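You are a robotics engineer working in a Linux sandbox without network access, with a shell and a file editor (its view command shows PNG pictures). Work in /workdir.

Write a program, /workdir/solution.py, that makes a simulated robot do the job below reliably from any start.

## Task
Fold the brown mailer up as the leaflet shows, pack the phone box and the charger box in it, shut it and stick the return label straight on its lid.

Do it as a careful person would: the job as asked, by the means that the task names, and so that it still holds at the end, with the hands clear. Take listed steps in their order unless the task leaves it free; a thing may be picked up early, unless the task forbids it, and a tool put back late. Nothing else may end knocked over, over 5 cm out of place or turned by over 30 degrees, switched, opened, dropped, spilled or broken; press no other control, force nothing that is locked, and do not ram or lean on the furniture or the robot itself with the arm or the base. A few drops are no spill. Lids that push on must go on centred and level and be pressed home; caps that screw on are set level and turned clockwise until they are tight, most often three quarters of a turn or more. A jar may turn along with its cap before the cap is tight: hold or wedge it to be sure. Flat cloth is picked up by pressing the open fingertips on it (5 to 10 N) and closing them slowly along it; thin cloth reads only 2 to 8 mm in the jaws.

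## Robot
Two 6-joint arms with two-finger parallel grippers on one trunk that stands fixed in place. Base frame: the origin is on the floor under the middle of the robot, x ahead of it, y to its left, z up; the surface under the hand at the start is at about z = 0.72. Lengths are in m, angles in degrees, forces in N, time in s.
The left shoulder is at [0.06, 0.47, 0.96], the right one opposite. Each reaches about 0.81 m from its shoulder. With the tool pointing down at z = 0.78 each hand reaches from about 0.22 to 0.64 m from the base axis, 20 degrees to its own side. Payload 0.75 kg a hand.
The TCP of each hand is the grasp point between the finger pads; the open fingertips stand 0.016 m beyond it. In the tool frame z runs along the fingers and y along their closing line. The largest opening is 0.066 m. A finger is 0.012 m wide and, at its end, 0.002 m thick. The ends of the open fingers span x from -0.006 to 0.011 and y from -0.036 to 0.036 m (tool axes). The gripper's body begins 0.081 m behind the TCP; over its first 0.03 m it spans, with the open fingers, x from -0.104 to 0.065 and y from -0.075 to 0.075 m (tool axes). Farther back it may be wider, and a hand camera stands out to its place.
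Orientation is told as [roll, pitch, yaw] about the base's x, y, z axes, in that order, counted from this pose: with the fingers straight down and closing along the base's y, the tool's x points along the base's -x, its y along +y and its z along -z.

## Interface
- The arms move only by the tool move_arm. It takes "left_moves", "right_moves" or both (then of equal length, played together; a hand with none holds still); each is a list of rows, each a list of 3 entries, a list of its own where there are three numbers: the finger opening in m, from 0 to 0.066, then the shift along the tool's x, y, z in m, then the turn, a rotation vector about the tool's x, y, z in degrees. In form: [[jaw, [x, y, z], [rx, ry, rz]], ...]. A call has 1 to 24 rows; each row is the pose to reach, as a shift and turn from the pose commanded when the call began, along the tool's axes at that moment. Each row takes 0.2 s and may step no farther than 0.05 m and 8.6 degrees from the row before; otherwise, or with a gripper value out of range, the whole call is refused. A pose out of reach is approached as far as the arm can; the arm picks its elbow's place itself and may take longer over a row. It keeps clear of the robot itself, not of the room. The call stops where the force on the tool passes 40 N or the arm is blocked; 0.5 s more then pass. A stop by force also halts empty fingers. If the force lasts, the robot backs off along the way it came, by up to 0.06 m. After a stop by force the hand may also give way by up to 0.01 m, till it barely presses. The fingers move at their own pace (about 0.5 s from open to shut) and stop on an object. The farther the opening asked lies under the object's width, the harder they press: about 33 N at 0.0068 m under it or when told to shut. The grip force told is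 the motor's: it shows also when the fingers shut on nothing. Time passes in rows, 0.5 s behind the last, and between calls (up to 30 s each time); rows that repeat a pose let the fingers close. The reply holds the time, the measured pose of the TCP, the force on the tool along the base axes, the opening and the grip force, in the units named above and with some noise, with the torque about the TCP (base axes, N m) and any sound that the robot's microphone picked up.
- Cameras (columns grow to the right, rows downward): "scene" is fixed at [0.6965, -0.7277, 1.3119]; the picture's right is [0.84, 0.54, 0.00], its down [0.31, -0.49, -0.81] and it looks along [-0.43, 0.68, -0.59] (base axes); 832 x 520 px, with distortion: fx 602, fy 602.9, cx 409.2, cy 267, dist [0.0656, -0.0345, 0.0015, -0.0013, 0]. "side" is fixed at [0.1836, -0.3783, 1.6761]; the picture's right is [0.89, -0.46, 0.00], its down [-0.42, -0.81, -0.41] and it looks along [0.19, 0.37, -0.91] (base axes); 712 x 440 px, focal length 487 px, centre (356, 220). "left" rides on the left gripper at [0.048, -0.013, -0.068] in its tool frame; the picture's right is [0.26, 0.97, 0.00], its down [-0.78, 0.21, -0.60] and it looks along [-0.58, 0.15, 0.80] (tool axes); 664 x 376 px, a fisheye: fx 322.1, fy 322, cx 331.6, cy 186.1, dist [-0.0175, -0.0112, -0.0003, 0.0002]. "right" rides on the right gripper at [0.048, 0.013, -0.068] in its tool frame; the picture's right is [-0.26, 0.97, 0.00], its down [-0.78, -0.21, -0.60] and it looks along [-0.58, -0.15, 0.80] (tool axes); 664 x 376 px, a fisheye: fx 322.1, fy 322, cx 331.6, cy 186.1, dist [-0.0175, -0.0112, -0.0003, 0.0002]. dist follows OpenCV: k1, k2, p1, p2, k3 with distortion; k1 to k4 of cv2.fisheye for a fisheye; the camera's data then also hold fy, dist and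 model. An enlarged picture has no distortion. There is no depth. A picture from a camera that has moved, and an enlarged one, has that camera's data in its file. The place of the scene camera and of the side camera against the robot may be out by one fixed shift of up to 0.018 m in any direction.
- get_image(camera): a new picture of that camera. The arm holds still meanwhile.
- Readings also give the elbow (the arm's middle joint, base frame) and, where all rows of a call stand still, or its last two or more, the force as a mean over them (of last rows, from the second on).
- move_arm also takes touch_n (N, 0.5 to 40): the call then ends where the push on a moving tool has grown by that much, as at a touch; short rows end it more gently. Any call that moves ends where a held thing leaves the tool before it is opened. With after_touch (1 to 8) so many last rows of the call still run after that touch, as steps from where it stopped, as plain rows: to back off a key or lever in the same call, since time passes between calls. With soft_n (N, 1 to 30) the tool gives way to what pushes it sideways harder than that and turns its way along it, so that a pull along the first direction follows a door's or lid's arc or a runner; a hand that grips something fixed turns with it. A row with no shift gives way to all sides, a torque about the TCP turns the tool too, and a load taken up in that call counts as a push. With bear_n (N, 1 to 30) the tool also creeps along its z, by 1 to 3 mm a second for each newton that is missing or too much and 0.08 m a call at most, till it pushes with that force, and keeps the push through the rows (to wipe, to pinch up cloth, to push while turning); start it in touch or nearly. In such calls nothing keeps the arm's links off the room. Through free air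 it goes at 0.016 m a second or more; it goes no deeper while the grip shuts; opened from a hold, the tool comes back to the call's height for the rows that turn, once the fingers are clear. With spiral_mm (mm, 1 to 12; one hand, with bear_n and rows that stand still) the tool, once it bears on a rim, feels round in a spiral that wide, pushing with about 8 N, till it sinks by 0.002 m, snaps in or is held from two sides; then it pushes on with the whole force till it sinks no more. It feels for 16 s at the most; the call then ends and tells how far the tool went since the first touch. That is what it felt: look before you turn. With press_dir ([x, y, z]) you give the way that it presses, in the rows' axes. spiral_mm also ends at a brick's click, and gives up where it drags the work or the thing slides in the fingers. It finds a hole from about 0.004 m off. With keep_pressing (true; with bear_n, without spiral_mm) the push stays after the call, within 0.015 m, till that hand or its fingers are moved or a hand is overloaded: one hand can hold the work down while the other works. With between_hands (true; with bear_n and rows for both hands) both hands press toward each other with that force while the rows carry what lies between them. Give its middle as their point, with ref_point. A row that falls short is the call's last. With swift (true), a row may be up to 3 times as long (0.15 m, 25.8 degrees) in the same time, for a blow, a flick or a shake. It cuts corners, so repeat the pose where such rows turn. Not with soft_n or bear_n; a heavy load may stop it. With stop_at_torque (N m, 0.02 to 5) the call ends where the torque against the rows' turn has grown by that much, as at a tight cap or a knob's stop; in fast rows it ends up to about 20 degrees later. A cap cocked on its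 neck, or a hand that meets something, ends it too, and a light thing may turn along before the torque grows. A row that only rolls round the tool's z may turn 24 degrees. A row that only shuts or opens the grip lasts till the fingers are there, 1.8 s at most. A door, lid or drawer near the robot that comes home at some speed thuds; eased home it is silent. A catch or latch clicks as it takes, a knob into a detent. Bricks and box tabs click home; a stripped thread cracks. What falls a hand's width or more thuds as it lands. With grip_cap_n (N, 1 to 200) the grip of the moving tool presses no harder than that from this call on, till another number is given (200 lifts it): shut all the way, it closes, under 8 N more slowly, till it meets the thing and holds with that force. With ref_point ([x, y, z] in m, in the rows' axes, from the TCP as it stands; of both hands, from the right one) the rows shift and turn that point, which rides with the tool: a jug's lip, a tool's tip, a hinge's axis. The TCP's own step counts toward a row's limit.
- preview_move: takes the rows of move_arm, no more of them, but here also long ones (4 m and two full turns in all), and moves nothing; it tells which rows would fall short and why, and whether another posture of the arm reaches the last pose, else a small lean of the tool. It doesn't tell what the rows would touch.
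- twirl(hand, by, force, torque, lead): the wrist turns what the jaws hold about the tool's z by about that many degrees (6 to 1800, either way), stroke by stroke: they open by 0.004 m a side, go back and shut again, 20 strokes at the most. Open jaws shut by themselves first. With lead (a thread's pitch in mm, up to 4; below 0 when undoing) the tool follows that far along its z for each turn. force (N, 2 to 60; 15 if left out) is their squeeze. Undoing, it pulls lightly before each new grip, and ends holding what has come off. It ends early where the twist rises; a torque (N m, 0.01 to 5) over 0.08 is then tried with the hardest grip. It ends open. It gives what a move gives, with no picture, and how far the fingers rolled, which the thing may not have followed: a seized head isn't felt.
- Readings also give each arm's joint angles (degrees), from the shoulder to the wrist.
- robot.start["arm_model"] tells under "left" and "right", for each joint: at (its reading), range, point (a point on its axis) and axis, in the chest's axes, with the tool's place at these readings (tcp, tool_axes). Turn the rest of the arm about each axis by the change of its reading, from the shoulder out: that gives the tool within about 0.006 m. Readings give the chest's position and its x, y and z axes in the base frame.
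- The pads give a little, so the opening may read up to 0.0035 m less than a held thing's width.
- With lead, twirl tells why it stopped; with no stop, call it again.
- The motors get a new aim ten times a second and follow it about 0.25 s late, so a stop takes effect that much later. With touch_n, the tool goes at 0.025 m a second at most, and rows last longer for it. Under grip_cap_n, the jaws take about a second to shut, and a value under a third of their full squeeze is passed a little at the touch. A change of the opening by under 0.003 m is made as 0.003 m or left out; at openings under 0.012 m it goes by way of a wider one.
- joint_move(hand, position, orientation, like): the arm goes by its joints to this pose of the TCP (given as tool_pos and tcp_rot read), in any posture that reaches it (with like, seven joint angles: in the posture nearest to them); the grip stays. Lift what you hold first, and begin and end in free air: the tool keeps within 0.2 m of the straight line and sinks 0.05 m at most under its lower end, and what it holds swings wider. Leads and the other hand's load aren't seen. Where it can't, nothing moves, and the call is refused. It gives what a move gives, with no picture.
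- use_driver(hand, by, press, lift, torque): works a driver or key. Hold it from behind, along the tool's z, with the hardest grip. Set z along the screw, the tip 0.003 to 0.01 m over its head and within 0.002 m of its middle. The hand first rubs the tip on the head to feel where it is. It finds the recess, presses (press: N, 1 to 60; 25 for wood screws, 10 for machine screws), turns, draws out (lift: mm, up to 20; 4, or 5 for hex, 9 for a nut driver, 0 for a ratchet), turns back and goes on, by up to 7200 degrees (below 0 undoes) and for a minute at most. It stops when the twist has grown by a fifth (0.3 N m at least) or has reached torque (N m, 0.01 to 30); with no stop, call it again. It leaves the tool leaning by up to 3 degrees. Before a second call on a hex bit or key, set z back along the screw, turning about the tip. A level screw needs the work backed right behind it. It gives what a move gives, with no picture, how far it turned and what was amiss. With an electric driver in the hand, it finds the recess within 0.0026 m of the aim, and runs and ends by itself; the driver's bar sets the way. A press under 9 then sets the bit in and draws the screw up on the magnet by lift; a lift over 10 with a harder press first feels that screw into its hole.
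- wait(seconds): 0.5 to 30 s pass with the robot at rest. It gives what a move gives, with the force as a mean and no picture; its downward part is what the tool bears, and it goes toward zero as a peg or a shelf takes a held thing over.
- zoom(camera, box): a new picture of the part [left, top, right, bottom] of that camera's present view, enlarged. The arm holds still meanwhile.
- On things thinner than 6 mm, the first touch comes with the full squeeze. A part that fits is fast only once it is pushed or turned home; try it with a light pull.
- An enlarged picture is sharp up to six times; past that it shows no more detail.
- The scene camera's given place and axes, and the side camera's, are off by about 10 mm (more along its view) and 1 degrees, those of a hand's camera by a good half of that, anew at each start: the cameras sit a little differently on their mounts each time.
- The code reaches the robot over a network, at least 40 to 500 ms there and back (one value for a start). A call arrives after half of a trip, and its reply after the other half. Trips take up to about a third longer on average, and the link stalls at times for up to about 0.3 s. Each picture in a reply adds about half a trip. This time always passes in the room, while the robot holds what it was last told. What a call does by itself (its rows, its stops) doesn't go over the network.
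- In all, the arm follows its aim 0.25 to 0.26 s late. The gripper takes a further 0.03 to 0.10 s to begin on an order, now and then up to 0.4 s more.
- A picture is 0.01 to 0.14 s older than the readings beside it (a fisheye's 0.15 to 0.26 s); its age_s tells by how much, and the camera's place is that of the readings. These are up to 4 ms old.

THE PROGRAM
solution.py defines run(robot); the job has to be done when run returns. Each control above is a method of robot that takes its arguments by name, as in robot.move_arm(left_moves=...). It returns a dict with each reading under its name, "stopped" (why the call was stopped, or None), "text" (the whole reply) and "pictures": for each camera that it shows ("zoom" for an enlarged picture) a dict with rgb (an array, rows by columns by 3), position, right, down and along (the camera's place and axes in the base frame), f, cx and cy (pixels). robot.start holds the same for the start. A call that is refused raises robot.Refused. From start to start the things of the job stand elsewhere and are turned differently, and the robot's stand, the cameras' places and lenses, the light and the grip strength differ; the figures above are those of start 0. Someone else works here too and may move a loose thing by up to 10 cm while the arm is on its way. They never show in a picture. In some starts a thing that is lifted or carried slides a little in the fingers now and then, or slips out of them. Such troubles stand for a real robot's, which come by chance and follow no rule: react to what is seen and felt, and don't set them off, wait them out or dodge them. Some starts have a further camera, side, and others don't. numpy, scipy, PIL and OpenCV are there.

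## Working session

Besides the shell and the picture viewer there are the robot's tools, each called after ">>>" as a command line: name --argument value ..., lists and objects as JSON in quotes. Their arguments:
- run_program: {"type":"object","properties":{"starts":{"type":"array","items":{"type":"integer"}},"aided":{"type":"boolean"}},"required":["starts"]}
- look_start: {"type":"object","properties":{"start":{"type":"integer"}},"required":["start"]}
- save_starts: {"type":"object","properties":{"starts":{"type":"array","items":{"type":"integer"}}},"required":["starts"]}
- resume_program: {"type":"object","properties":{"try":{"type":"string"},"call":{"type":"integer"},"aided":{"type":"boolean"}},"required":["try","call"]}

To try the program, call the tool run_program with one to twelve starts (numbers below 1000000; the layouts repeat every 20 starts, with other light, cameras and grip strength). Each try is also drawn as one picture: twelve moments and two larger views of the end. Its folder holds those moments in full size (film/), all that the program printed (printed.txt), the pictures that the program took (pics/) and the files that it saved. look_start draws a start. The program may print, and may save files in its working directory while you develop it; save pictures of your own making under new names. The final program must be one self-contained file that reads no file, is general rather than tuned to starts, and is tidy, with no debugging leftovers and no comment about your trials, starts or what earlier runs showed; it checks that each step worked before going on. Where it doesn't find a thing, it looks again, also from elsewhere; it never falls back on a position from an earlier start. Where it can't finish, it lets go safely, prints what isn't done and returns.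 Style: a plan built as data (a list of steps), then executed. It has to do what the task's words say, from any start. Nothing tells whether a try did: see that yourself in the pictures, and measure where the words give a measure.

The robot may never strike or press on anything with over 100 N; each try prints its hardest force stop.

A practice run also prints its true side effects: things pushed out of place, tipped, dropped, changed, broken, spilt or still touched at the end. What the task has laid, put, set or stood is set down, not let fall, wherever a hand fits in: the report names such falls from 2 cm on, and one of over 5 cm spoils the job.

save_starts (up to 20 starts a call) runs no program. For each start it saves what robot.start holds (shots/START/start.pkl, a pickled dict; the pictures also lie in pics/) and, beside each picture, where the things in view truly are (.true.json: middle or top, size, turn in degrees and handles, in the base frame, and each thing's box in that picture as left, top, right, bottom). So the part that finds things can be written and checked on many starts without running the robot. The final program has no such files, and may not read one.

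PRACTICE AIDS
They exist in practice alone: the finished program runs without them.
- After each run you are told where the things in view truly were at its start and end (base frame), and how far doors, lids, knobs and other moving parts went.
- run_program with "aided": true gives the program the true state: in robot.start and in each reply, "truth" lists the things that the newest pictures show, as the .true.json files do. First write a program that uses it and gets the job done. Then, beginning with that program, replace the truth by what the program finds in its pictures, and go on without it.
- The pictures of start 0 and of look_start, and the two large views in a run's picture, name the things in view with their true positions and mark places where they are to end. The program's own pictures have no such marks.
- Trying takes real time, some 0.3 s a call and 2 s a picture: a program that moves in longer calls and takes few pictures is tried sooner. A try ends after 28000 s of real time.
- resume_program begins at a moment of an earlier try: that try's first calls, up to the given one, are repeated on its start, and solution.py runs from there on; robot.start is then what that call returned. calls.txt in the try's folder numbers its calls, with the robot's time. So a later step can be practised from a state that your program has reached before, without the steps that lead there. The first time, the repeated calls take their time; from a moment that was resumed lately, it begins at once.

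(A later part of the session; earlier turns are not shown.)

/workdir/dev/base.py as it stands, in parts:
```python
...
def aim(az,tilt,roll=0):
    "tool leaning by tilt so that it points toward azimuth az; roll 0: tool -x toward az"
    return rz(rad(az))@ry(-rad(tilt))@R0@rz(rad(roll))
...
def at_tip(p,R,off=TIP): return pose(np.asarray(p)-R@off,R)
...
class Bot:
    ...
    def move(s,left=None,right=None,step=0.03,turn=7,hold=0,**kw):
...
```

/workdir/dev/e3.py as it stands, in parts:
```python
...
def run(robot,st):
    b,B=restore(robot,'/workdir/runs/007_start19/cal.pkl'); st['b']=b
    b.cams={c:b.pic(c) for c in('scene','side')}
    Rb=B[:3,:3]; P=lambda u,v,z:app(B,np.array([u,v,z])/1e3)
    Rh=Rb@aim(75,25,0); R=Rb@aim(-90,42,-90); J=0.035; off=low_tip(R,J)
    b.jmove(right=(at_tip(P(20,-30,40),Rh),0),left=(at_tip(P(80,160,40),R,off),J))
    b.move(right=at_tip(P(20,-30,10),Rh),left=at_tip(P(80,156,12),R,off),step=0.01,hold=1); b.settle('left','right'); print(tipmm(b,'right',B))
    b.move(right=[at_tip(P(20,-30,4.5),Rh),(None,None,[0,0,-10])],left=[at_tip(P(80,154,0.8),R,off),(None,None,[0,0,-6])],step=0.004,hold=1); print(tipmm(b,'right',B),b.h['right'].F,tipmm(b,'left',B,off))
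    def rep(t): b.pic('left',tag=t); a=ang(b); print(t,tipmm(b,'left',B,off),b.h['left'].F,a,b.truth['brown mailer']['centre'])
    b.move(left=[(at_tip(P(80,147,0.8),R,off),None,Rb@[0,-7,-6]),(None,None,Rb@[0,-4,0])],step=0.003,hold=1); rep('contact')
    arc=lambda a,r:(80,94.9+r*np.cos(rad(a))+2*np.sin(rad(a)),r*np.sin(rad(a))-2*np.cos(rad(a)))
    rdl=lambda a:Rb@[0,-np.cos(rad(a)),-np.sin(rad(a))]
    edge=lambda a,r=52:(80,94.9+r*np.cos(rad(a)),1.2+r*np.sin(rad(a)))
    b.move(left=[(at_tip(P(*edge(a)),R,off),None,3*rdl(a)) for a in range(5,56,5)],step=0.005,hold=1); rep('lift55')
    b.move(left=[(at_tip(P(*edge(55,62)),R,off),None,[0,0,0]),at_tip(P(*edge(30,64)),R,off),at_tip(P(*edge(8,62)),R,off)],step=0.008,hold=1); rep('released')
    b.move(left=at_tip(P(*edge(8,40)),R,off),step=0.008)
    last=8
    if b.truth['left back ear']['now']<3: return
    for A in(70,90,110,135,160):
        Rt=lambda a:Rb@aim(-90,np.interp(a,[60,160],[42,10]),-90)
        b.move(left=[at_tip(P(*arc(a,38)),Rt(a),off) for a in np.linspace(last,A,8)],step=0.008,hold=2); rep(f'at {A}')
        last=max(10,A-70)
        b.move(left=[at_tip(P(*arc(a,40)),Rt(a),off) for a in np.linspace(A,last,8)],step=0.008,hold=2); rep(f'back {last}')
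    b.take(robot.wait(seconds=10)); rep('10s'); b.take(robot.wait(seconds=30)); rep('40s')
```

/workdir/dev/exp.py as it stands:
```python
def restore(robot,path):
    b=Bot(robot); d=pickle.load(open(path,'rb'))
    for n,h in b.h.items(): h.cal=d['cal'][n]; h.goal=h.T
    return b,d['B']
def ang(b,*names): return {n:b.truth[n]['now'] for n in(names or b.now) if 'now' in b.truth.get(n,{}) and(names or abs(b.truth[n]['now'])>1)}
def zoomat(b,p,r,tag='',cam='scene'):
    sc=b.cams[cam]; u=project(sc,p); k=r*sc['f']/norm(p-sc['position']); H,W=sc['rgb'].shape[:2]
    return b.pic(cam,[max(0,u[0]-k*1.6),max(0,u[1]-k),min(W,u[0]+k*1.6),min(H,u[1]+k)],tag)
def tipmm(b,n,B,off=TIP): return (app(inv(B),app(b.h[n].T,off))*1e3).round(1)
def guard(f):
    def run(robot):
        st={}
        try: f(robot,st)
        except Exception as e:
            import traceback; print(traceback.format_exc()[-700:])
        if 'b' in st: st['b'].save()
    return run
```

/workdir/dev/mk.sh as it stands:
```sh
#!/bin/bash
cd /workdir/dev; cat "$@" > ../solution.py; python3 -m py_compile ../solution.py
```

```bash
cd /workdir/dev; python3 - <<'E'
s=open('e3.py').read()
s=s.replace("Rh=Rb@aim(75,25,0);","Rh=Rb@aim(90,25,0);").replace("right=(at_tip(P(20,-30,40),Rh),0)","right=(at_tip(P(50,-30,40),Rh),0.06)").replace("P(20,-30,","P(50,-30,")
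s=s.replace("(None,None,Rb@[0,-4,0])]","(None,None,Rb@[0,-8,-3])]")
s=s.replace("    b.move(left=[(at_tip(P(*edge(a)),R,off),None,3*rdl(a)) for a in range(5,56,5)],step=0.005,hold=1); rep('lift55')",
"    for A in(3,8,20,35,55): b.move(left=[(at_tip(P(*edge(A,51)),R,off),None,7*rdl(A))],step=0.003,hold=0); rep(f'lift{A}')")
open('e3.py','w').write(s)
E
./mk.sh base.py model.py calib.py exp.py e3.py
```

```text
(no output)
```

>>> resume_program --try "007_start19" --call 32 --aided true

```text
start 19: the program ran to its end; ended at 84 s after 23 calls; force stops 0; side effects: pa box is still touched; picture: runs/013_start19/film.png
truly, at the start (base frame, m): brown mailer middle [0.336, -0.048, 0.721], turned -86.0 degrees; phone box middle [0.507, 0.196, 0.729], turned 116.0 degrees; brown mailer inside top [0.34, -0.048, 0.723], turned -86.0 degrees; charger box middle [0.275, 0.219, 0.729], turned -125.0 degrees; return label middle [0.404, -0.301, 0.795], turned -118.0 degrees; brown mailer right outer wall middle [0.345, -0.176, 0.721], turned to -0.0 degrees (shut 90.0, open 0.0); brown mailer right front ear middle [0.26, -0.173, 0.721], turned to -0.0 degrees (shut 90.0, open 0.0); brown mailer right wall top middle [0.347, -0.209, 0.721], turned to 0.0 degrees (shut 90.0, open 0.0); brown mailer front wall middle [0.251, -0.054, 0.721], turned to 0.0 degrees (shut 90.0, open 0.0); brown mailer right back ear middle [0.429, -0.162, 0.721], turned to 0.0 degrees (shut 90.0, open 0.0); brown mailer back wall middle [0.422, -0.043, 0.721], turned to -0.0 degrees (shut 90.0, open 0.0); brown mailer left wall top middle [0.326, 0.112, 0.721], turned to 0.0 degrees (shut 90.0, open 0.0); brown mailer left outer wall middle [0.328, 0.08, 0.721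], turned to -0.0 degrees (shut 90.0, open 0.0); brown mailer left inner wall middle [0.324, 0.145, 0.721], turned to 0.0 degrees (shut 90.0, open 0.0); brown mailer right inner wall middle [0.349, -0.241, 0.721], turned to 0.0 degrees (shut 90.0, open 0.0); brown mailer left back ear middle [0.413, 0.077, 0.721], turned to 0.0 degrees (shut 90.0, open 0.0)
truly, at the end (base frame, m): brown mailer middle [0.339, -0.052, 0.721], turned -88.0 degrees; phone box middle [0.507, 0.196, 0.729], turned 116.0 degrees; brown mailer inside top [0.343, -0.052, 0.723], turned -88.0 degrees; charger box middle [0.275, 0.219, 0.729], turned -125.0 degrees; return label middle [0.404, -0.301, 0.795], turned -118.0 degrees; brown mailer left back ear middle [0.42, 0.071, 0.722], turned to 0.0 degrees (shut 90.0, open 0.0); brown mailer back wall middle [0.425, -0.049, 0.722], turned to 0.0 degrees (shut 90.0, open 0.0); brown mailer left outer wall middle [0.335, 0.076, 0.722], turned to 0.0 degrees (shut 90.0, open 0.0); brown mailer left wall top middle [0.334, 0.109, 0.722], turned to -0.0 degrees (shut 90.0, open 0.0); brown mailer right back ear middle [0.427, -0.169, 0.722], turned to 0.0 degrees (shut 90.0, open 0.0); brown mailer left inner wall middle [0.333, 0.141, 0.722], turned to -0.0 degrees (shut 90.0, open 0.0); brown mailer left lid wing middle [0.507, 0.062, 0.722], turned to -0.0 degrees (shut 90.0, open 0.0); brown mailer right outer wall middle [0.343, -0.18, 0.722], turned to 0.2 degrees (shut 90.0, open 0.0); brown mailer lid middle [0.509, -0.047, 0.722], turned to -0.0 degrees (shut 90.0, open 0.0); brown mailer right wall top middle [0.344, -0.213, 0.722], turned to -0.0 degrees (shut 90.0, open 0.0); brown mailer right lid wing middle [0.513, -0.155, 0.722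], turned to -0.0 degrees (shut 90.0, open 0.0)
truly, parts that move: brown mailer right outer wall turns from 90 (shut) to 0 (open) degrees: -0 at the start, -0 to 0.3 on the way, 0.2 at the end; brown mailer right front ear turns from 90 (shut) to 0 (open) degrees: -0 at the start, -0 to -0 on the way, -0 at the end; brown mailer right wall top turns from 90 (shut) to 0 (open) degrees: 0 at the start, 0 to 0 on the way, -0 at the end; brown mailer front wall turns from 90 (shut) to 0 (open) degrees: 0 at the start, 0 to 0 on the way, 0 at the end; brown mailer right back ear turns from 90 (shut) to 0 (open) degrees: 0 at the start, 0 to 0 on the way, 0 at the end; brown mailer back wall turns from 90 (shut) to 0 (open) degrees: -0 at the start, -0 to -0 on the way, 0 at the end; brown mailer left wall top turns from 90 (shut) to 0 (open) degrees: 0 at the start, 0 to 0 on the way, -0 at the end; brown mailer left outer wall turns from 90 (shut) to 0 (open) degrees: -0 at the start, -0 to -0 on the way, 0 at the end
[ 50.  -30.6   9.7]
[ 50.  -30.3   5. ] [ 0.   1.6 13. ] [ 80.9 155.1   0.2]
contact [ 76.  144.6   1. ] [-2.6 10.6  2.4] {} [0.337, -0.049, 0.721]
lift3 [ 76.3 141.3   5.4] [-2.2  9.  -3.6] {'left back ear': 3.8} [0.338, -0.051, 0.721]
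lift8 [ 78.3 139.4  11.6] [ 2.1  5.8 -2.9] {'left back ear': 10.8} [0.339, -0.052, 0.721]
lift20 [ 63.8 125.8  22.6] [-0.6 -0.8 -4.3] {} [0.339, -0.052, 0.721]
lift35 [ 65.8 125.4  29.4] [-0.2  0.3 -4.2] {} [0.339, -0.052, 0.721]
lift55 [ 67.9 118.6  36.4] [-0.1  0.4 -2.6] {} [0.339, -0.052, 0.721]
released [ 79.2 156.6  10.9] [ 0.1 -1.5  1.4] {} [0.339, -0.052, 0.721]
```

```bash
cd /workdir; ls; ls dev runs; wc -l dev/*.py; cat dev/base.py
```

```text
__pycache__
dev
geo.py
pics
poses.json
rect.py
runs
shots
solution.py
start0
tab.py
top.py
dev:
a1.py
a2.py
a3.py
a4.py
a5.py
base.py
cal6.pkl
calib.py
e1.py
e2.py
e3.py
exp.py
mk.sh
model.py
outl.py
util.py

runs:
002_start0
003_start10
004_start0
005_start19
006_start19
007_start19
008_start19
009_start19
010_start19
011_start19
012_start19
013_start19
   14 dev/a1.py
   23 dev/a2.py
    7 dev/a3.py
    8 dev/a4.py
   19 dev/a5.py
  174 dev/base.py
   54 dev/calib.py
   25 dev/e1.py
   20 dev/e2.py
   25 dev/e3.py
   17 dev/exp.py
   57 dev/model.py
   11 dev/outl.py
   16 dev/util.py
  470 total
import numpy as np, cv2, pickle, time
from scipy.optimize import least_squares
np.set_printoptions(precision=4,suppress=True,linewidth=160)
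R0=np.diag([-1.,1,-1]); TABLE=0.72; SIDE={'left':1,'right':-1}; UP=np.array([0,0,1.])
norm=np.linalg.norm
def unit(v): v=np.asarray(v,float); return v/norm(v)
def rot(v): return cv2.Rodrigues(np.asarray(v,float))[0]
def logr(R):
    w=np.array([R[2,1]-R[1,2],R[0,2]-R[2,0],R[1,0]-R[0,1]])/2; s=norm(w); c=(np.trace(R)-1)/2
    if s<1e-6 and c<0: return cv2.Rodrigues(np.ascontiguousarray(R))[0].ravel()
    return w*(np.arctan2(s,c)/s if s>1e-9 else 1)
def rx(a): c,s=np.cos(a),np.sin(a); return np.array([[1,0,0],[0,c,-s],[0,s,c]])
def ry(a): c,s=np.cos(a),np.sin(a); return np.array([[c,0,s],[0,1,0],[-s,0,c]])
def rz(a): c,s=np.cos(a),np.sin(a); return np.array([[c,-s,0],[s,c,0],[0,0,1]])
rad=np.radians; deg=np.degrees
def pose(p,R=np.eye(3)):
    T=np.eye(4); T[:3,:3]=R; T[:3,3]=p; return T
def inv(T): return pose(-T[:3,:3].T@T[:3,3],T[:3,:3].T)
def app(T,P): return np.asarray(P)@T[:3,:3].T+T[:3,3]
def twist(x): return pose(x[:3],rot(x[3:6]))
def blend(A,B,t): return pose(A[:3,3]+t*(B[:3,3]-A[:3,3]),A[:3,:3]@rot(t*logr(A[:3,:3].T@B[:3,:3])))
def aim(az,tilt,roll=0):
    "tool leaning by tilt so that it points toward azimuth az; roll 0: tool -x toward az"
    return rz(rad(az))@ry(-rad(tilt))@R0@rz(rad(roll))
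TIP=np.array([0.0025,0,0.016])
def at_tip(p,R,off=TIP): return pose(np.asarray(p)-R@off,R)
LIM=rad([[-175,175],[-104,70],[2,178],[-175,175],[-105,126],[-175,175]])
UPPER=np.array([0.0596,0,0.3]); FORE=0.3; HAND=0.1997
def links(g,q):
    S=np.array([0.06,0.47*g,0.96]); R1=rz(-g*q[0]); R2=R1@ry(q[1]); E=S+R2@UPPER; R3=R2@ry(q[2]); W=E+R3[:,2]*FORE
    R4=R3@rz(-g*q[3]); R=R4@ry(q[4])@rz(-g*q[5])
    return pose(W+R[:,2]*HAND,R),np.array([S,S,E,W,W,W]),np.array([-g*UP,R1[:,1],R1[:,1],-g*R3[:,2],R4[:,1],-g*R[:,2]])
def fk(g,q): return links(g,q)[0]
def jac(g,q,p=None):
    T,P,A=links(g,q); return np.vstack([np.cross(A,(T[:3,3] if p is None else p)-P).T,A.T])
def gravity(g,q):
    T,P,A=links(g,q); pts=np.array([(P[1]+P[2])/2,(P[2]+P[4])/2,app(T,[0,0,-0.11])]); m=np.array([[1,1,1],[1,1,1],[0,1,1],[0,0,1],[0,0,1],[0,0,1]])*[0.8,0.9,0.9]
    return -9.81*(m*((pts[None,:,1]-P[:,1,None])*A[:,0,None]-(pts[None,:,0]-P[:,0,None])*A[:,1,None])).sum(1)
def ik(g,T,near):
    "joint angles nearest to `near`, and by how much the pose is out of range"
    d=T[:3,3]-T[:3,2]*HAND-[0.06,0.47*g,0.96]; a=np.arctan2(d[1],d[0]); r=np.hypot(d[0],d[1]); D=norm(d); U=norm(UPPER); b=np.arctan2(UPPER[0],UPPER[2])
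    e=np.arccos(np.clip((D*D-U*U-FORE**2)/(2*U*FORE),-1,1))
    q2=np.arctan2(r,d[2])-np.arctan2(FORE*np.sin(e),U+FORE*np.cos(e))-b; q3=e+b
    M=(rz(a)@ry(q2+q3)).T@T[:3,:3]; best=None
    for s in(1,-1):
        q=np.array([-g*a,q2,q3,-g*np.arctan2(s*M[1,2],s*M[0,2]),s*np.arccos(np.clip(M[2,2],-1,1)),-g*np.arctan2(s*M[2,1],-s*M[2,0])])
        for j in(3,5): q[j]+=2*np.pi*np.round((near[j]-q[j])/(2*np.pi))
        if best is None or norm(q-near)<norm(best-near): best=q
    return best,max(0,D-U-FORE+0.004)*10+np.maximum(0,np.maximum(LIM[:,0]-best,best-LIM[:,1])).sum()
def project(c,P,T=None):
    "pixels of base-frame points; T: camera pose (columns right, down, along)"
    if T is None: T=cam_pose(c)
    d=(np.asarray(P)-T[:3,3])@T[:3,:3]; k=c.get('dist')
    if c.get('model')=='fisheye':
        r=np.hypot(d[...,0],d[...,1])+1e-12; t=np.minimum(np.arctan2(r,d[...,2]),1.6); t2=t*t
        g=t*(1+t2*(k[0]+t2*(k[1]+t2*(k[2]+t2*k[3]))))/r; x=d[...,0]*g; y=d[...,1]*g
    else:
        z=np.maximum(d[...,2],1e-4); x=d[...,0]/z; y=d[...,1]/z
        if k is not None:
            r2=np.minimum(x*x+y*y,1.5); g=1+r2*(k[0]+r2*(k[1]+r2*k[4]))
            x,y=x*g+2*k[2]*x*y+k[3]*(r2+2*x*x),y*g+k[2]*(r2+2*y*y)+2*k[3]*x*y
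    return np.stack([x*c['f']+c['cx'],y*c.get('fy',c['f'])+c['cy']],-1)
def cam_pose(c):
    u,_,v=np.linalg.svd(np.array([c['right'],c['down'],c['along']]).T); return pose(c['position'],u@v)
def read_pose(r,h):
    a=rad(r[h+'_tcp_rot']); return pose(r[h+'_tool_pos'],rz(a[2])@ry(a[1])@rx(a[0])@R0)
class Hand:
    def __init__(s,name): s.name=name; s.g=SIDE[name]; s.cal=np.zeros(21); s.q=None; s.side=np.zeros(6); s.trim=np.zeros(6); s.push=np.zeros(3)
    def fix(s,q,cal=None):
        "read pose -> true pose"
        p=s.cal if cal is None else cal; dq=p[6:12].copy(); dq[[1,2,4]]+=p[12:15]*gravity(s.g,q)[[1,2,4]]
        S=pose([0.06,0.47*s.g,0.96]); return S@twist(p[15:21])@inv(S)@fk(s.g,q+dq)@inv(fk(s.g,q))
    @property
    def T(s): return s.fix(s.q)@s.read
    def to_read(s,T,near):
        q,_=ik(s.g,T,near)
        for _ in range(2): Tr=inv(s.fix(q))@T; q,bad=ik(s.g,Tr,q)
        return Tr,q,bad
class Bot:
    def __init__(s,robot):
        s.r=robot; s.log=[]; s.mlog=[]; s.h={n:Hand(n) for n in SIDE}; s.truth={}; s.now={}
        r=robot.start if 'left_tool_pos' in robot.start else robot.wait(seconds=0.5)
        s.take(r)
        for n,h in s.h.items():
            h.cmd=fk(h.g,h.q-sag(h.g,h.q)); h.qc=h.q.copy(); h.goal=h.T; h.jaw=0.066 if h.width>0.06 else h.width if h.grip<5 else 0
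            if r['time']==0: h.cmd[:3,:3]=R0
    def take(s,r,tag=''):
        if 'left_tool_pos' in r:
            for n,h in s.h.items():
                h.read=read_pose(r,n); h.F=np.array(r.get(n+'_mean force',r[n+'_contact_force'])); h.width=r[n+'_gripper_width']; h.grip=r[n+'_grasp_force']
                h.q=rad(np.array(r[n+'_joint angles'])[[0,1,3,4,5,6]])
            s.last=r
        s.now={t['name'].replace('brown mailer ',''):t for t in r.get('truth',[])}; s.truth.update(s.now)
        return r
    def move(s,left=None,right=None,step=0.03,turn=7,hold=0,**kw):
        "left/right: true pose, or list of pose | (pose,jaw)"
        ways={}
        for n,w in(('left',left),('right',right)):
            if w is None: continue
            if not isinstance(w,list): w=[w]
            h=s.h[n]; out=[(h.goal,h.jaw,h.push)]
            for x in w:
                x=(x if isinstance(x,tuple) else(x,))+(None,None)
                out.append(tuple(o if v is None else np.asarray(v,float) for o,v in zip(out[-1],x)))
            ways[n]=out
        m=max(len(w) for w in ways.values()); rows={n:[] for n in ways}
        for w in ways.values(): w+= [w[-1]]*(m-len(w))
        for i in range(1,m):
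            k=1
            for w in ways.values():
                A,B=w[i-1][0],w[i][0]
                k=max(k,norm(B[:3,3]-A[:3,3])/step,deg(norm(logr(A[:3,:3].T@B[:3,:3])))/turn,norm(w[i][2]-w[i-1][2])/4)
            k=int(np.ceil(k-1e-6))
            for n,w in ways.items():
                for t in np.arange(1,k+1)/k: rows[n].append((blend(w[i-1][0],w[i][0],t),)+tuple(w[i-1][j]+t*(w[i][j]-w[i-1][j]) for j in(1,2)))
        for n in rows:
            h=s.h[n]; q=h.qc; out=[]
            for T,j,f in rows[n]+[rows[n][-1]]*hold:
                Tr,q1,bad=h.to_read(T,q)
                if bad>0: raise ValueError(f'out of range {n} {bad:.3f} {deg(q1).round()}')
                out.append((servo(h,q,q1,f),j,T,q1,f)); q=q1
            rows[n]=out
        N=len(next(iter(rows.values())))
        for a in range(0,N,24):
            arg={}; before={n:s.h[n].q for n in rows}
            for n in rows:
                Ci=inv(s.h[n].cmd); arg[n+'_moves']=[[float(np.clip(j,0,0.066)),(Ci@T)[:3,3].tolist(),deg(logr((Ci@T)[:3,:3])).tolist()] for T,j,*_ in rows[n][a:a+24]]
            r=s.take(s.r.move_arm(**arg,**kw))
            for n in rows:
                h=s.h[n]; h.cmd,h.jaw,h.goal,h.qc,h.push=rows[n][a:a+24][-1]
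                s.mlog.append(dict(n=n,path=[x[3] for x in rows[n][a:a+24]],cmd=h.cmd,q=h.q,read=h.read,q0=before[n],F=h.F,M=r[n+'_wrist_torque'],hold=hold,stopped=r['stopped'],t=r['time']))
            odd=[l for l in r['text'].split('\n') if not l.startswith(('left_','right_','time','chest','stops so')) and 'joints allow' not in l]
            if odd: print('  !',r['time'],odd)
            if r['stopped'] or 'bear_n' in kw or any('short' in l for l in odd):
                for n in rows: h=s.h[n]; h.cmd=h.read.copy(); h.goal=h.T; h.qc=h.q; h.push=np.zeros(3)
                if r['stopped']: return r
        return r
    def settle(s,*names,tol=0.0012,tries=3):
        for _ in range(tries):
            todo={}
            for n in names:
                h=s.h[n]
                if norm(app(h.T,TIP)-app(h.goal,TIP))<tol: continue
                e=h.qc-ik(h.g,h.read,h.q)[0]; big=np.abs(e)>rad(0.06); same=np.sign(e)*h.side>0.5
                h.trim=h.trim+np.clip(e*np.where(same,0.9,0.4),-0.015,0.015)*big; h.side=np.where(big,np.sign(e),h.side); todo[n]=h.goal
            if not todo: return
            s.move(**todo,hold=1)
    def jmove(s,**goal):
        "move in joint space; goal: pose or (pose,jaw)"
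        ways={}
        for n,x in goal.items():
            h=s.h[n]; T,j=x if isinstance(x,tuple) else(x,h.jaw); near=h.qc.copy(); near[3:]=[0,1.,0]
            q=best_q(h,T); ways[n]=(h.qc,q,h.jaw,j)
        k=int(max(max(np.abs(w[1]-w[0]).max()/rad(5),2) for w in ways.values()))
        path={n:[(s.h[n].fix(q)@fk(s.h[n].g,q),w[2]+t*(w[3]-w[2])) for t in np.arange(1,k+1)/k for q in[w[0]+t*(w[1]-w[0])]] for n,w in ways.items()}
        return s.move(**path,step=0.03,turn=6.5,hold=1)
    def pic(s,cam,box=None,tag=''):
        r=s.take(s.r.get_image(camera=cam) if box is None else s.r.zoom(camera=cam,box=[int(x) for x in box]))
        c=next(iter(r['pictures'].values()))
        s.log.append(dict(cam=cam,tag=tag,c=c,truth=r.get('truth'),**{n:dict(T=h.T,read=h.read,q=h.q,F=h.F,width=h.width,cmd=h.cmd.copy(),cal=h.cal) for n,h in s.h.items()}))
        return c
    def save(s): pickle.dump(s.log,open('log.pkl','wb')); pickle.dump(s.mlog,open('mlog.pkl','wb'))
DEAD=rad([0.25,0.67,0.45,0.15,0.12,0.3])
def sag(g,q): return rad([0,0.14,0.14,0,0.1,0])*gravity(g,q)
STIFF=np.array([60,245,220,12,37,12.])
def servo(h,q0,q1,push):
    h.side=np.clip(h.side+(q1-q0)/rad(0.15),-1,1)
    give=jac(h.g,q1,app(fk(h.g,q1),TIP))[:3].T@push/STIFF if push.any() else 0
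    return fk(h.g,q1-sag(h.g,q1)+DEAD*h.side+h.trim+give)
def best_q(h,T):
    q=h.to_read(T,np.array([0.9,0.5,1.5,0,1.,0]))[1]
    if q[4]<0: q[3:]=[q[3]-np.pi*np.sign(q[3]),-q[4],q[5]-np.pi*np.sign(q[5])]
    return q
def low_tip(R,jaw): return TIP+[0,-np.sign(R[2,1])*(jaw/2+0.001),0]
```

```bash
cd /workdir/dev; cat model.py calib.py exp.py e3.py util.py mk.sh
```

```text
CARD=0.0028
def _mirror(p): return p+[(x,-y) for x,y in p[::-1]]
def _panels():
    ear=[(59.6,94.9),(112.9,94.9),(111,121.9),(97.1,146.5),(63.7,146.5),(59.6,142.7)]
    P={'base':(None,None,None,[(56.5,-98.2),(56.5,98.2),(-56.5,98.2),(-56.5,-98.2)]),
       'front':('base',(-56.5,0),(0,1),_mirror([(-104.2,1),(-105.5,5.5),(-109.2,9.3),(-114.7,11.2),(-114.7,94.9),(-56.5,94.9)])),
       'back':('base',(56.5,0),(0,-1),_mirror([(56.5,94.9),(115.3,94.9)])),
       'lid':('back',(115.3,0),(0,-1),_mirror([(115.3,87.2),(225.1,87.2)])),
       'tuck':('lid',(225.1,0),(0,-1),_mirror([(225.1,82.5),(255.5,82.5),(264.2,80.9),(271.3,76),(276.1,69.1),(277.9,61)]))}
    for s,g in(('L',1),('R',-1)):
        f=lambda p:[(x,g*y) for x,y in p]
        P['front_ear'+s]=('front',(0,g*94.9),(g,0),f([(-x,y) for x,y in ear]))
        P['back_ear'+s]=('back',(0,g*94.9),(g,0),f(ear))
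        P['wing'+s]=('lid',(0,g*87.2),(g,0),f([(117.8,87.2),(218.6,87.2),(200.7,136.7),(164.2,136.7),(153,130.4),(138.5,120.4),(128.1,110.5),(122,102.3),(118.6,94.6)]))
        P['outer'+s]=('base',(0,g*98.2),(g,0),f([(56.5,98.2),(57.8,104),(57.8,157.3),(-57.8,157.3),(-57.8,104),(-56.5,98.2)]))
        P['top'+s]=('outer'+s,(0,g*157.3),(g,0),f([(53.6,157.3),(53.4,164.1),(-53.4,164.1),(-53.6,157.3)]))
        tab=[(53.4,164.1),(50.5,220.2),(41,220.2),(38.2,222.9),(20.7,222.9),(18.2,220.2)]
        P['inner'+s]=('top'+s,(0,g*164.1),(g,0),f(tab+[(-x,y) for x,y in tab[::-1]]))
    return P
PANELS=_panels()
SLOTS=[np.array([(a*17.6,g*89.2),(a*41.4,g*89.2),(a*41.4,g*93.7),(a*17.6,g*93.7)])/1e3 for a in(1,-1) for g in(1,-1)]
def frames(B,ang):
    "pose of each panel (flat coordinates, z=0 in the card's middle) for box pose B"
    F={}
    for n,(par,pv,ax,_) in PANELS.items():
        if par is None: F[n]=B@pose([0,0,CARD/2]); continue
        R=rot(np.r_[ax,0]*np.radians(ang.get(n,0.))); p=np.r_[pv,0]/1e3; F[n]=F[par]@pose(p-R@p,R)
    return F
def flat_edges(step=0.004):
    polys=[np.float32(p[3])/1e3 for p in PANELS.values()]; out=[]
    ins=lambda q:any(cv2.pointPolygonTest(p,(float(q[0]),float(q[1])),False)>=0 for p in polys) and not any(cv2.pointPolygonTest(np.float32(p),(float(q[0]),float(q[1])),False)>0 for p in SLOTS)
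    for p in polys+SLOTS:
        for a,b in zip(p,np.roll(p,-1,0)):
            L=np.linalg.norm(b-a); k=int(round(L/step)); t=(b-a)/L
            for i in range(k):
                q=a+(b-a)*(i+.5)/k
                for n in(np.array([t[1],-t[0]]),np.array([-t[1],t[0]])):
                    if ins(q-n*0.001) and not ins(q+n*0.001) and not ins(q+n*0.0035): out.append(np.r_[q,CARD,n,0])
    return np.array(out)
FLAT=flat_edges()
def sample(im,uv): return cv2.remap(im,uv[...,0].astype(np.float32),uv[...,1].astype(np.float32),cv2.INTER_LINEAR,borderMode=cv2.BORDER_REPLICATE)
def fit_flat(c,B,T0,sig=(0.02,0.1),radii=(40,25,15,8,5,3,3)):
    "camera pose from the flat blank's outline"
    im=c['rgb'].astype(np.float32); br=cv2.GaussianBlur(im[...,0]-im[...,2],(0,0),0.8); gr=cv2.GaussianBlur(im.mean(2),(0,0),1.); H,W=br.shape
    P=app(B,FLAT[:,:3]); N=FLAT[:,3:]@B[:3,:3].T; x=np.zeros(6)
    for rr in radii:
        T=T0@twist(x); u=project(c,P,T); t=project(c,P+np.cross(N,[0,0,1])*1e-3,T)-u; n=np.c_[t[:,1],-t[:,0]]; n/=np.linalg.norm(n,axis=1)[:,None]
        n*=np.sign(((project(c,P+N*1e-3,T)-u)*n).sum(1))[:,None]
        s=np.arange(-rr-1,rr+1.01,0.5); pr=sample(br,u[:,None]+s[None,:,None]*n[:,None]); g=pr[:,:-2]-pr[:,2:]
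        k=np.clip(np.argmax(g*(1-0.3*np.abs(s[1:-1])/rr),1),1,g.shape[1]-2); i=np.arange(len(k))
        d=s[1:-1][k]+0.25*np.clip((g[i,k+1]-g[i,k-1])/np.maximum(2*g[i,k]-g[i,k+1]-g[i,k-1],1e-3),-1,1); e=u+d[:,None]*n
        gi=sample(gr,e[:,None]-3*n[:,None])[:,0]; go=sample(gr,e[:,None]+np.array([2,3,4,6.])[None,:,None]*n[:,None]).max(1)
        ok=(g[i,k]>5)&(go>0.55*gi)&(e[:,0]>4)&(e[:,0]<W-5)&(e[:,1]>4)&(e[:,1]<H-5)&(sample(br,e[:,None]-3*n[:,None])[:,0]>20)
        if ok.sum()<10: return None,0,0
        f=lambda x:np.r_[((project(c,P[ok],T0@twist(x))-e[ok])*n[ok]).sum(1),x[:3]/sig[0],x[3:]/sig[1]]
        x=least_squares(f,x,loss='cauchy',f_scale=max(0.5,rr/5),max_nfev=10,x_scale=[.01]*3+[.05]*3).x
    r=f(x)[:-6]; return T0@twist(x),int((abs(r)<1).sum()),float(np.median(abs(r)))
GRID=0.004; GX=np.arange(0.0,0.8,GRID); GY=np.arange(-0.6,0.6,GRID)
def overhead(c,T=None,z=TABLE,gx=GX,gy=GY):
    P=np.stack(np.broadcast_arrays(gx[:,None],gy[None,:],z),-1); u=project(c,P,T); H,W=c['rgb'].shape[:2]
    ok=(u[...,0]>2)&(u[...,0]<W-3)&(u[...,1]>2)&(u[...,1]<H-3)
    return sample(c['rgb'],u).astype(np.float32),ok
def find_blank(views):
    "rough pose of the flat blank from (camera, pose) pairs"
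    E=0
    for c,T in views:
        im,ok=overhead(c,T); v=im.mean(2); ch=(im[...,0]-im[...,2])/(im[...,0]+im[...,2]+20)
        lit=ok&(v>0.55*np.percentile(v[ok],75)); E=E+np.where(ok&(ch>0.13)&(v>40),1.,np.where(lit&(ch<0.1),-1.,0))
    E=np.float32(np.clip(E,-1,1)); E=cv2.copyMakeBorder(E,80,80,80,80,cv2.BORDER_CONSTANT,value=0); best=(-1e9,)
    for a in range(-60,61,3):
        m=np.zeros((161,161),np.uint8)
        for p in PANELS.values(): cv2.fillPoly(m,[np.int32((np.array(p[3])/1e3@rz(rad(a))[:2,:2].T/GRID+80)[:,::-1].round())],1)
        t=np.float32(2.*m-cv2.dilate(m,np.ones((13,13),np.uint8))); sc=cv2.matchTemplate(E,t,cv2.TM_CCORR)/np.abs(t).sum()
        i,j=np.unravel_index(np.argmax(sc),sc.shape)
        if sc[i,j]>best[0]: best=(sc[i,j],GX[i],GY[j],a)
    return pose([best[1],best[2],TABLE],rz(rad(best[3]))),best[0]
PRIOR=np.r_[[0.006]*3,[0.012]*3,[0.012,0.012,0.012,0.02,0.02,0.04],[0.002]*3,[0.0015]*3,[0.002]*3]
def true_cam(h,shot,cal=None):
    return h.fix(shot['q'],cal)@cam_pose(shot['c'])@twist((h.cal if cal is None else cal)[:6])
def calibrate(b,shots,B):
    "shots: dict(hand,q,c,rel = camera pose in the blank's frame)"
    def unpack(x): return pose(B[:3,3]+x[:3],rz(x[3])@B[:3,:3]),{'left':x[4:25],'right':x[25:46]}
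    for s in shots: s['C']=cam_pose(s['c']); s['dep']=np.array([0,0,0.1])
    def res(x):
        Bx,cal=unpack(x); out=[]
        for s in shots:
            p=cal[s['hand']]; e=inv(Bx@s['rel'])@b.h[s['hand']].fix(s['q'],p)@s['C']@twist(p[:6])
            out.append(np.r_[app(e,s['dep'])-s['dep'],logr(e[:3,:3])*0.15]/0.0004)
        return np.r_[np.ravel(out),x[2]/0.003,x[4:25]/PRIOR,x[25:]/PRIOR]
    x=least_squares(res,np.r_[np.zeros(4),b.h['left'].cal,b.h['right'].cal],loss='soft_l1',f_scale=2.5,x_scale=np.r_[[0.003]*4,PRIOR,PRIOR],max_nfev=15).x
    B,cal=unpack(x)
    for n in cal: b.h[n].cal=cal[n]
    return B,np.abs(res(np.r_[np.zeros(4),x[4:]])[:6*len(shots)]).reshape(-1,6).max(1)*0.4
SURVEY=[((0.29,0.05,0.90),0,0,0),((0.33,0.10,0.85),-20,-12,-40),((0.40,0.13,0.84),-70,15,-70),((0.33,0.17,0.84),-90,0,0),((0.33,0.08,0.81),-90,25,25),((0.32,0.06,0.83),-50,30,150),((0.30,0.06,0.82),-30,25,20)]
def survey(b):
    B,sc=find_blank([(c,None) for c in b.r.start['pictures'].values()]); shots=[]
    park={n:pose([0.33,0.32*g+B[1,3]*0.5,1.0],R0) for n,g in SIDE.items()}
    b.move(**park,step=0.045)
    for n,g in SIDE.items():
        h=b.h[n]
        for p,az,tilt,roll in SURVEY:
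            T=at_tip([p[0],p[1]*g+B[1,3]*(0.5 if B[1,3]*g<0 else 1),p[2]],aim(az*g,tilt,roll*g))
            if ik(g,T,h.q)[1]>0: print('skip'); continue
            b.move(**{n:T},hold=2,step=0.045,turn=8); s=dict(hand=n,q=h.q,c=b.pic(n,tag='cal'))
            C,k,r=fit_flat(s['c'],B,true_cam(h,s))
            if k>80 and r<0.5: s['rel']=inv(B)@C; shots.append(s)
            else: print('bad shot',n,k,r)
        b.move(**{n:park[n]},step=0.045,turn=8)
    B,r=calibrate(b,shots,B); print('blank',B[:3,3],deg(logr(B[:3,:3])[2]).round(2),'resid',r.round(1))
    for h in b.h.values(): h.goal=h.fix(h.qc)@fk(h.g,h.qc)
    return B
def restore(robot,path):
    b=Bot(robot); d=pickle.load(open(path,'rb'))
    for n,h in b.h.items(): h.cal=d['cal'][n]; h.goal=h.T
    return b,d['B']
def ang(b,*names): return {n:b.truth[n]['now'] for n in(names or b.now) if 'now' in b.truth.get(n,{}) and(names or abs(b.truth[n]['now'])>1)}
def zoomat(b,p,r,tag='',cam='scene'):
    sc=b.cams[cam]; u=project(sc,p); k=r*sc['f']/norm(p-sc['position']); H,W=sc['rgb'].shape[:2]
    return b.pic(cam,[max(0,u[0]-k*1.6),max(0,u[1]-k),min(W,u[0]+k*1.6),min(H,u[1]+k)],tag)
def tipmm(b,n,B,off=TIP): return (app(inv(B),app(b.h[n].T,off))*1e3).round(1)
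def guard(f):
    def run(robot):
        st={}
        try: f(robot,st)
        except Exception as e:
            import traceback; print(traceback.format_exc()[-700:])
        if 'b' in st: st['b'].save()
    return run
@guard
def run(robot,st):
    b,B=restore(robot,'/workdir/runs/007_start19/cal.pkl'); st['b']=b
    b.cams={c:b.pic(c) for c in('scene','side')}
    Rb=B[:3,:3]; P=lambda u,v,z:app(B,np.array([u,v,z])/1e3)
    Rh=Rb@aim(90,25,0); R=Rb@aim(-90,42,-90); J=0.035; off=low_tip(R,J)
    b.jmove(right=(at_tip(P(50,-30,40),Rh),0.06),left=(at_tip(P(80,160,40),R,off),J))
    b.move(right=at_tip(P(50,-30,10),Rh),left=at_tip(P(80,156,12),R,off),step=0.01,hold=1); b.settle('left','right'); print(tipmm(b,'right',B))
    b.move(right=[at_tip(P(50,-30,4.5),Rh),(None,None,[0,0,-10])],left=[at_tip(P(80,154,0.8),R,off),(None,None,[0,0,-6])],step=0.004,hold=1); print(tipmm(b,'right',B),b.h['right'].F,tipmm(b,'left',B,off))
    def rep(t): b.pic('left',tag=t); a=ang(b); print(t,tipmm(b,'left',B,off),b.h['left'].F,a,b.truth['brown mailer']['centre'])
    b.move(left=[(at_tip(P(80,147,0.8),R,off),None,Rb@[0,-7,-6]),(None,None,Rb@[0,-8,-3])],step=0.003,hold=1); rep('contact')
    arc=lambda a,r:(80,94.9+r*np.cos(rad(a))+2*np.sin(rad(a)),r*np.sin(rad(a))-2*np.cos(rad(a)))
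    rdl=lambda a:Rb@[0,-np.cos(rad(a)),-np.sin(rad(a))]
    edge=lambda a,r=52:(80,94.9+r*np.cos(rad(a)),1.2+r*np.sin(rad(a)))
    for A in(3,8,20,35,55): b.move(left=[(at_tip(P(*edge(A,51)),R,off),None,7*rdl(A))],step=0.003,hold=0); rep(f'lift{A}')
    b.move(left=[(at_tip(P(*edge(55,62)),R,off),None,[0,0,0]),at_tip(P(*edge(30,64)),R,off),at_tip(P(*edge(8,62)),R,off)],step=0.008,hold=1); rep('released')
    b.move(left=at_tip(P(*edge(8,40)),R,off),step=0.008)
    last=8
    if b.truth['left back ear']['now']<3: return
    for A in(70,90,110,135,160):
        Rt=lambda a:Rb@aim(-90,np.interp(a,[60,160],[42,10]),-90)
        b.move(left=[at_tip(P(*arc(a,38)),Rt(a),off) for a in np.linspace(last,A,8)],step=0.008,hold=2); rep(f'at {A}')
        last=max(10,A-70)
        b.move(left=[at_tip(P(*arc(a,40)),Rt(a),off) for a in np.linspace(A,last,8)],step=0.008,hold=2); rep(f'back {last}')
    b.take(robot.wait(seconds=10)); rep('10s'); b.take(robot.wait(seconds=30)); rep('40s')
import glob,pickle,cv2,numpy as np,sys
def rundir(k=None):
    ds=sorted(glob.glob('/workdir/runs/*'))
    return ds[-1] if k is None else [d for d in ds if int(d.split('/')[-1].split('_')[0])==k][0]
def load(k=None): return pickle.load(open(glob.glob(rundir(k)+'/**/log.pkl',recursive=True)[0],'rb'))
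def sheet(ims,cols,w,name='t',gamma=0.75,labels=None):
    h=int(w*max(i.shape[0]/i.shape[1] for i in ims)); out=np.zeros((h*((len(ims)+cols-1)//cols),w*cols,3),np.uint8)
    for i,im in enumerate(ims):
        im=cv2.resize(im,(w,int(w*im.shape[0]/im.shape[1])),interpolation=cv2.INTER_AREA); im=np.ascontiguousarray((255*(im/255.)**gamma).astype(np.uint8)[...,::-1])
        cv2.putText(im,str(labels[i] if labels else i),(4,18),0,0.55,(0,255,255),2)
        out[i//cols*h:i//cols*h+im.shape[0],i%cols*w:i%cols*w+w]=im[:h]
    cv2.imwrite(f'/workdir/pics/{name}.png',out)
if __name__=='__main__':
    L=load(int(sys.argv[1]) if int(sys.argv[1])>0 else None); sel=eval(sys.argv[4]) if len(sys.argv)>4 else range(len(L))
    sel=[i for i in sel if i<len(L)]
    sheet([L[i]['c']['rgb'] for i in sel],int(sys.argv[2]),int(sys.argv[3]),labels=[f"{i} {L[i]['tag']}" for i in sel]); print(len(L))
#!/bin/bash
cd /workdir/dev; cat "$@" > ../solution.py; python3 -m py_compile ../solution.py
```

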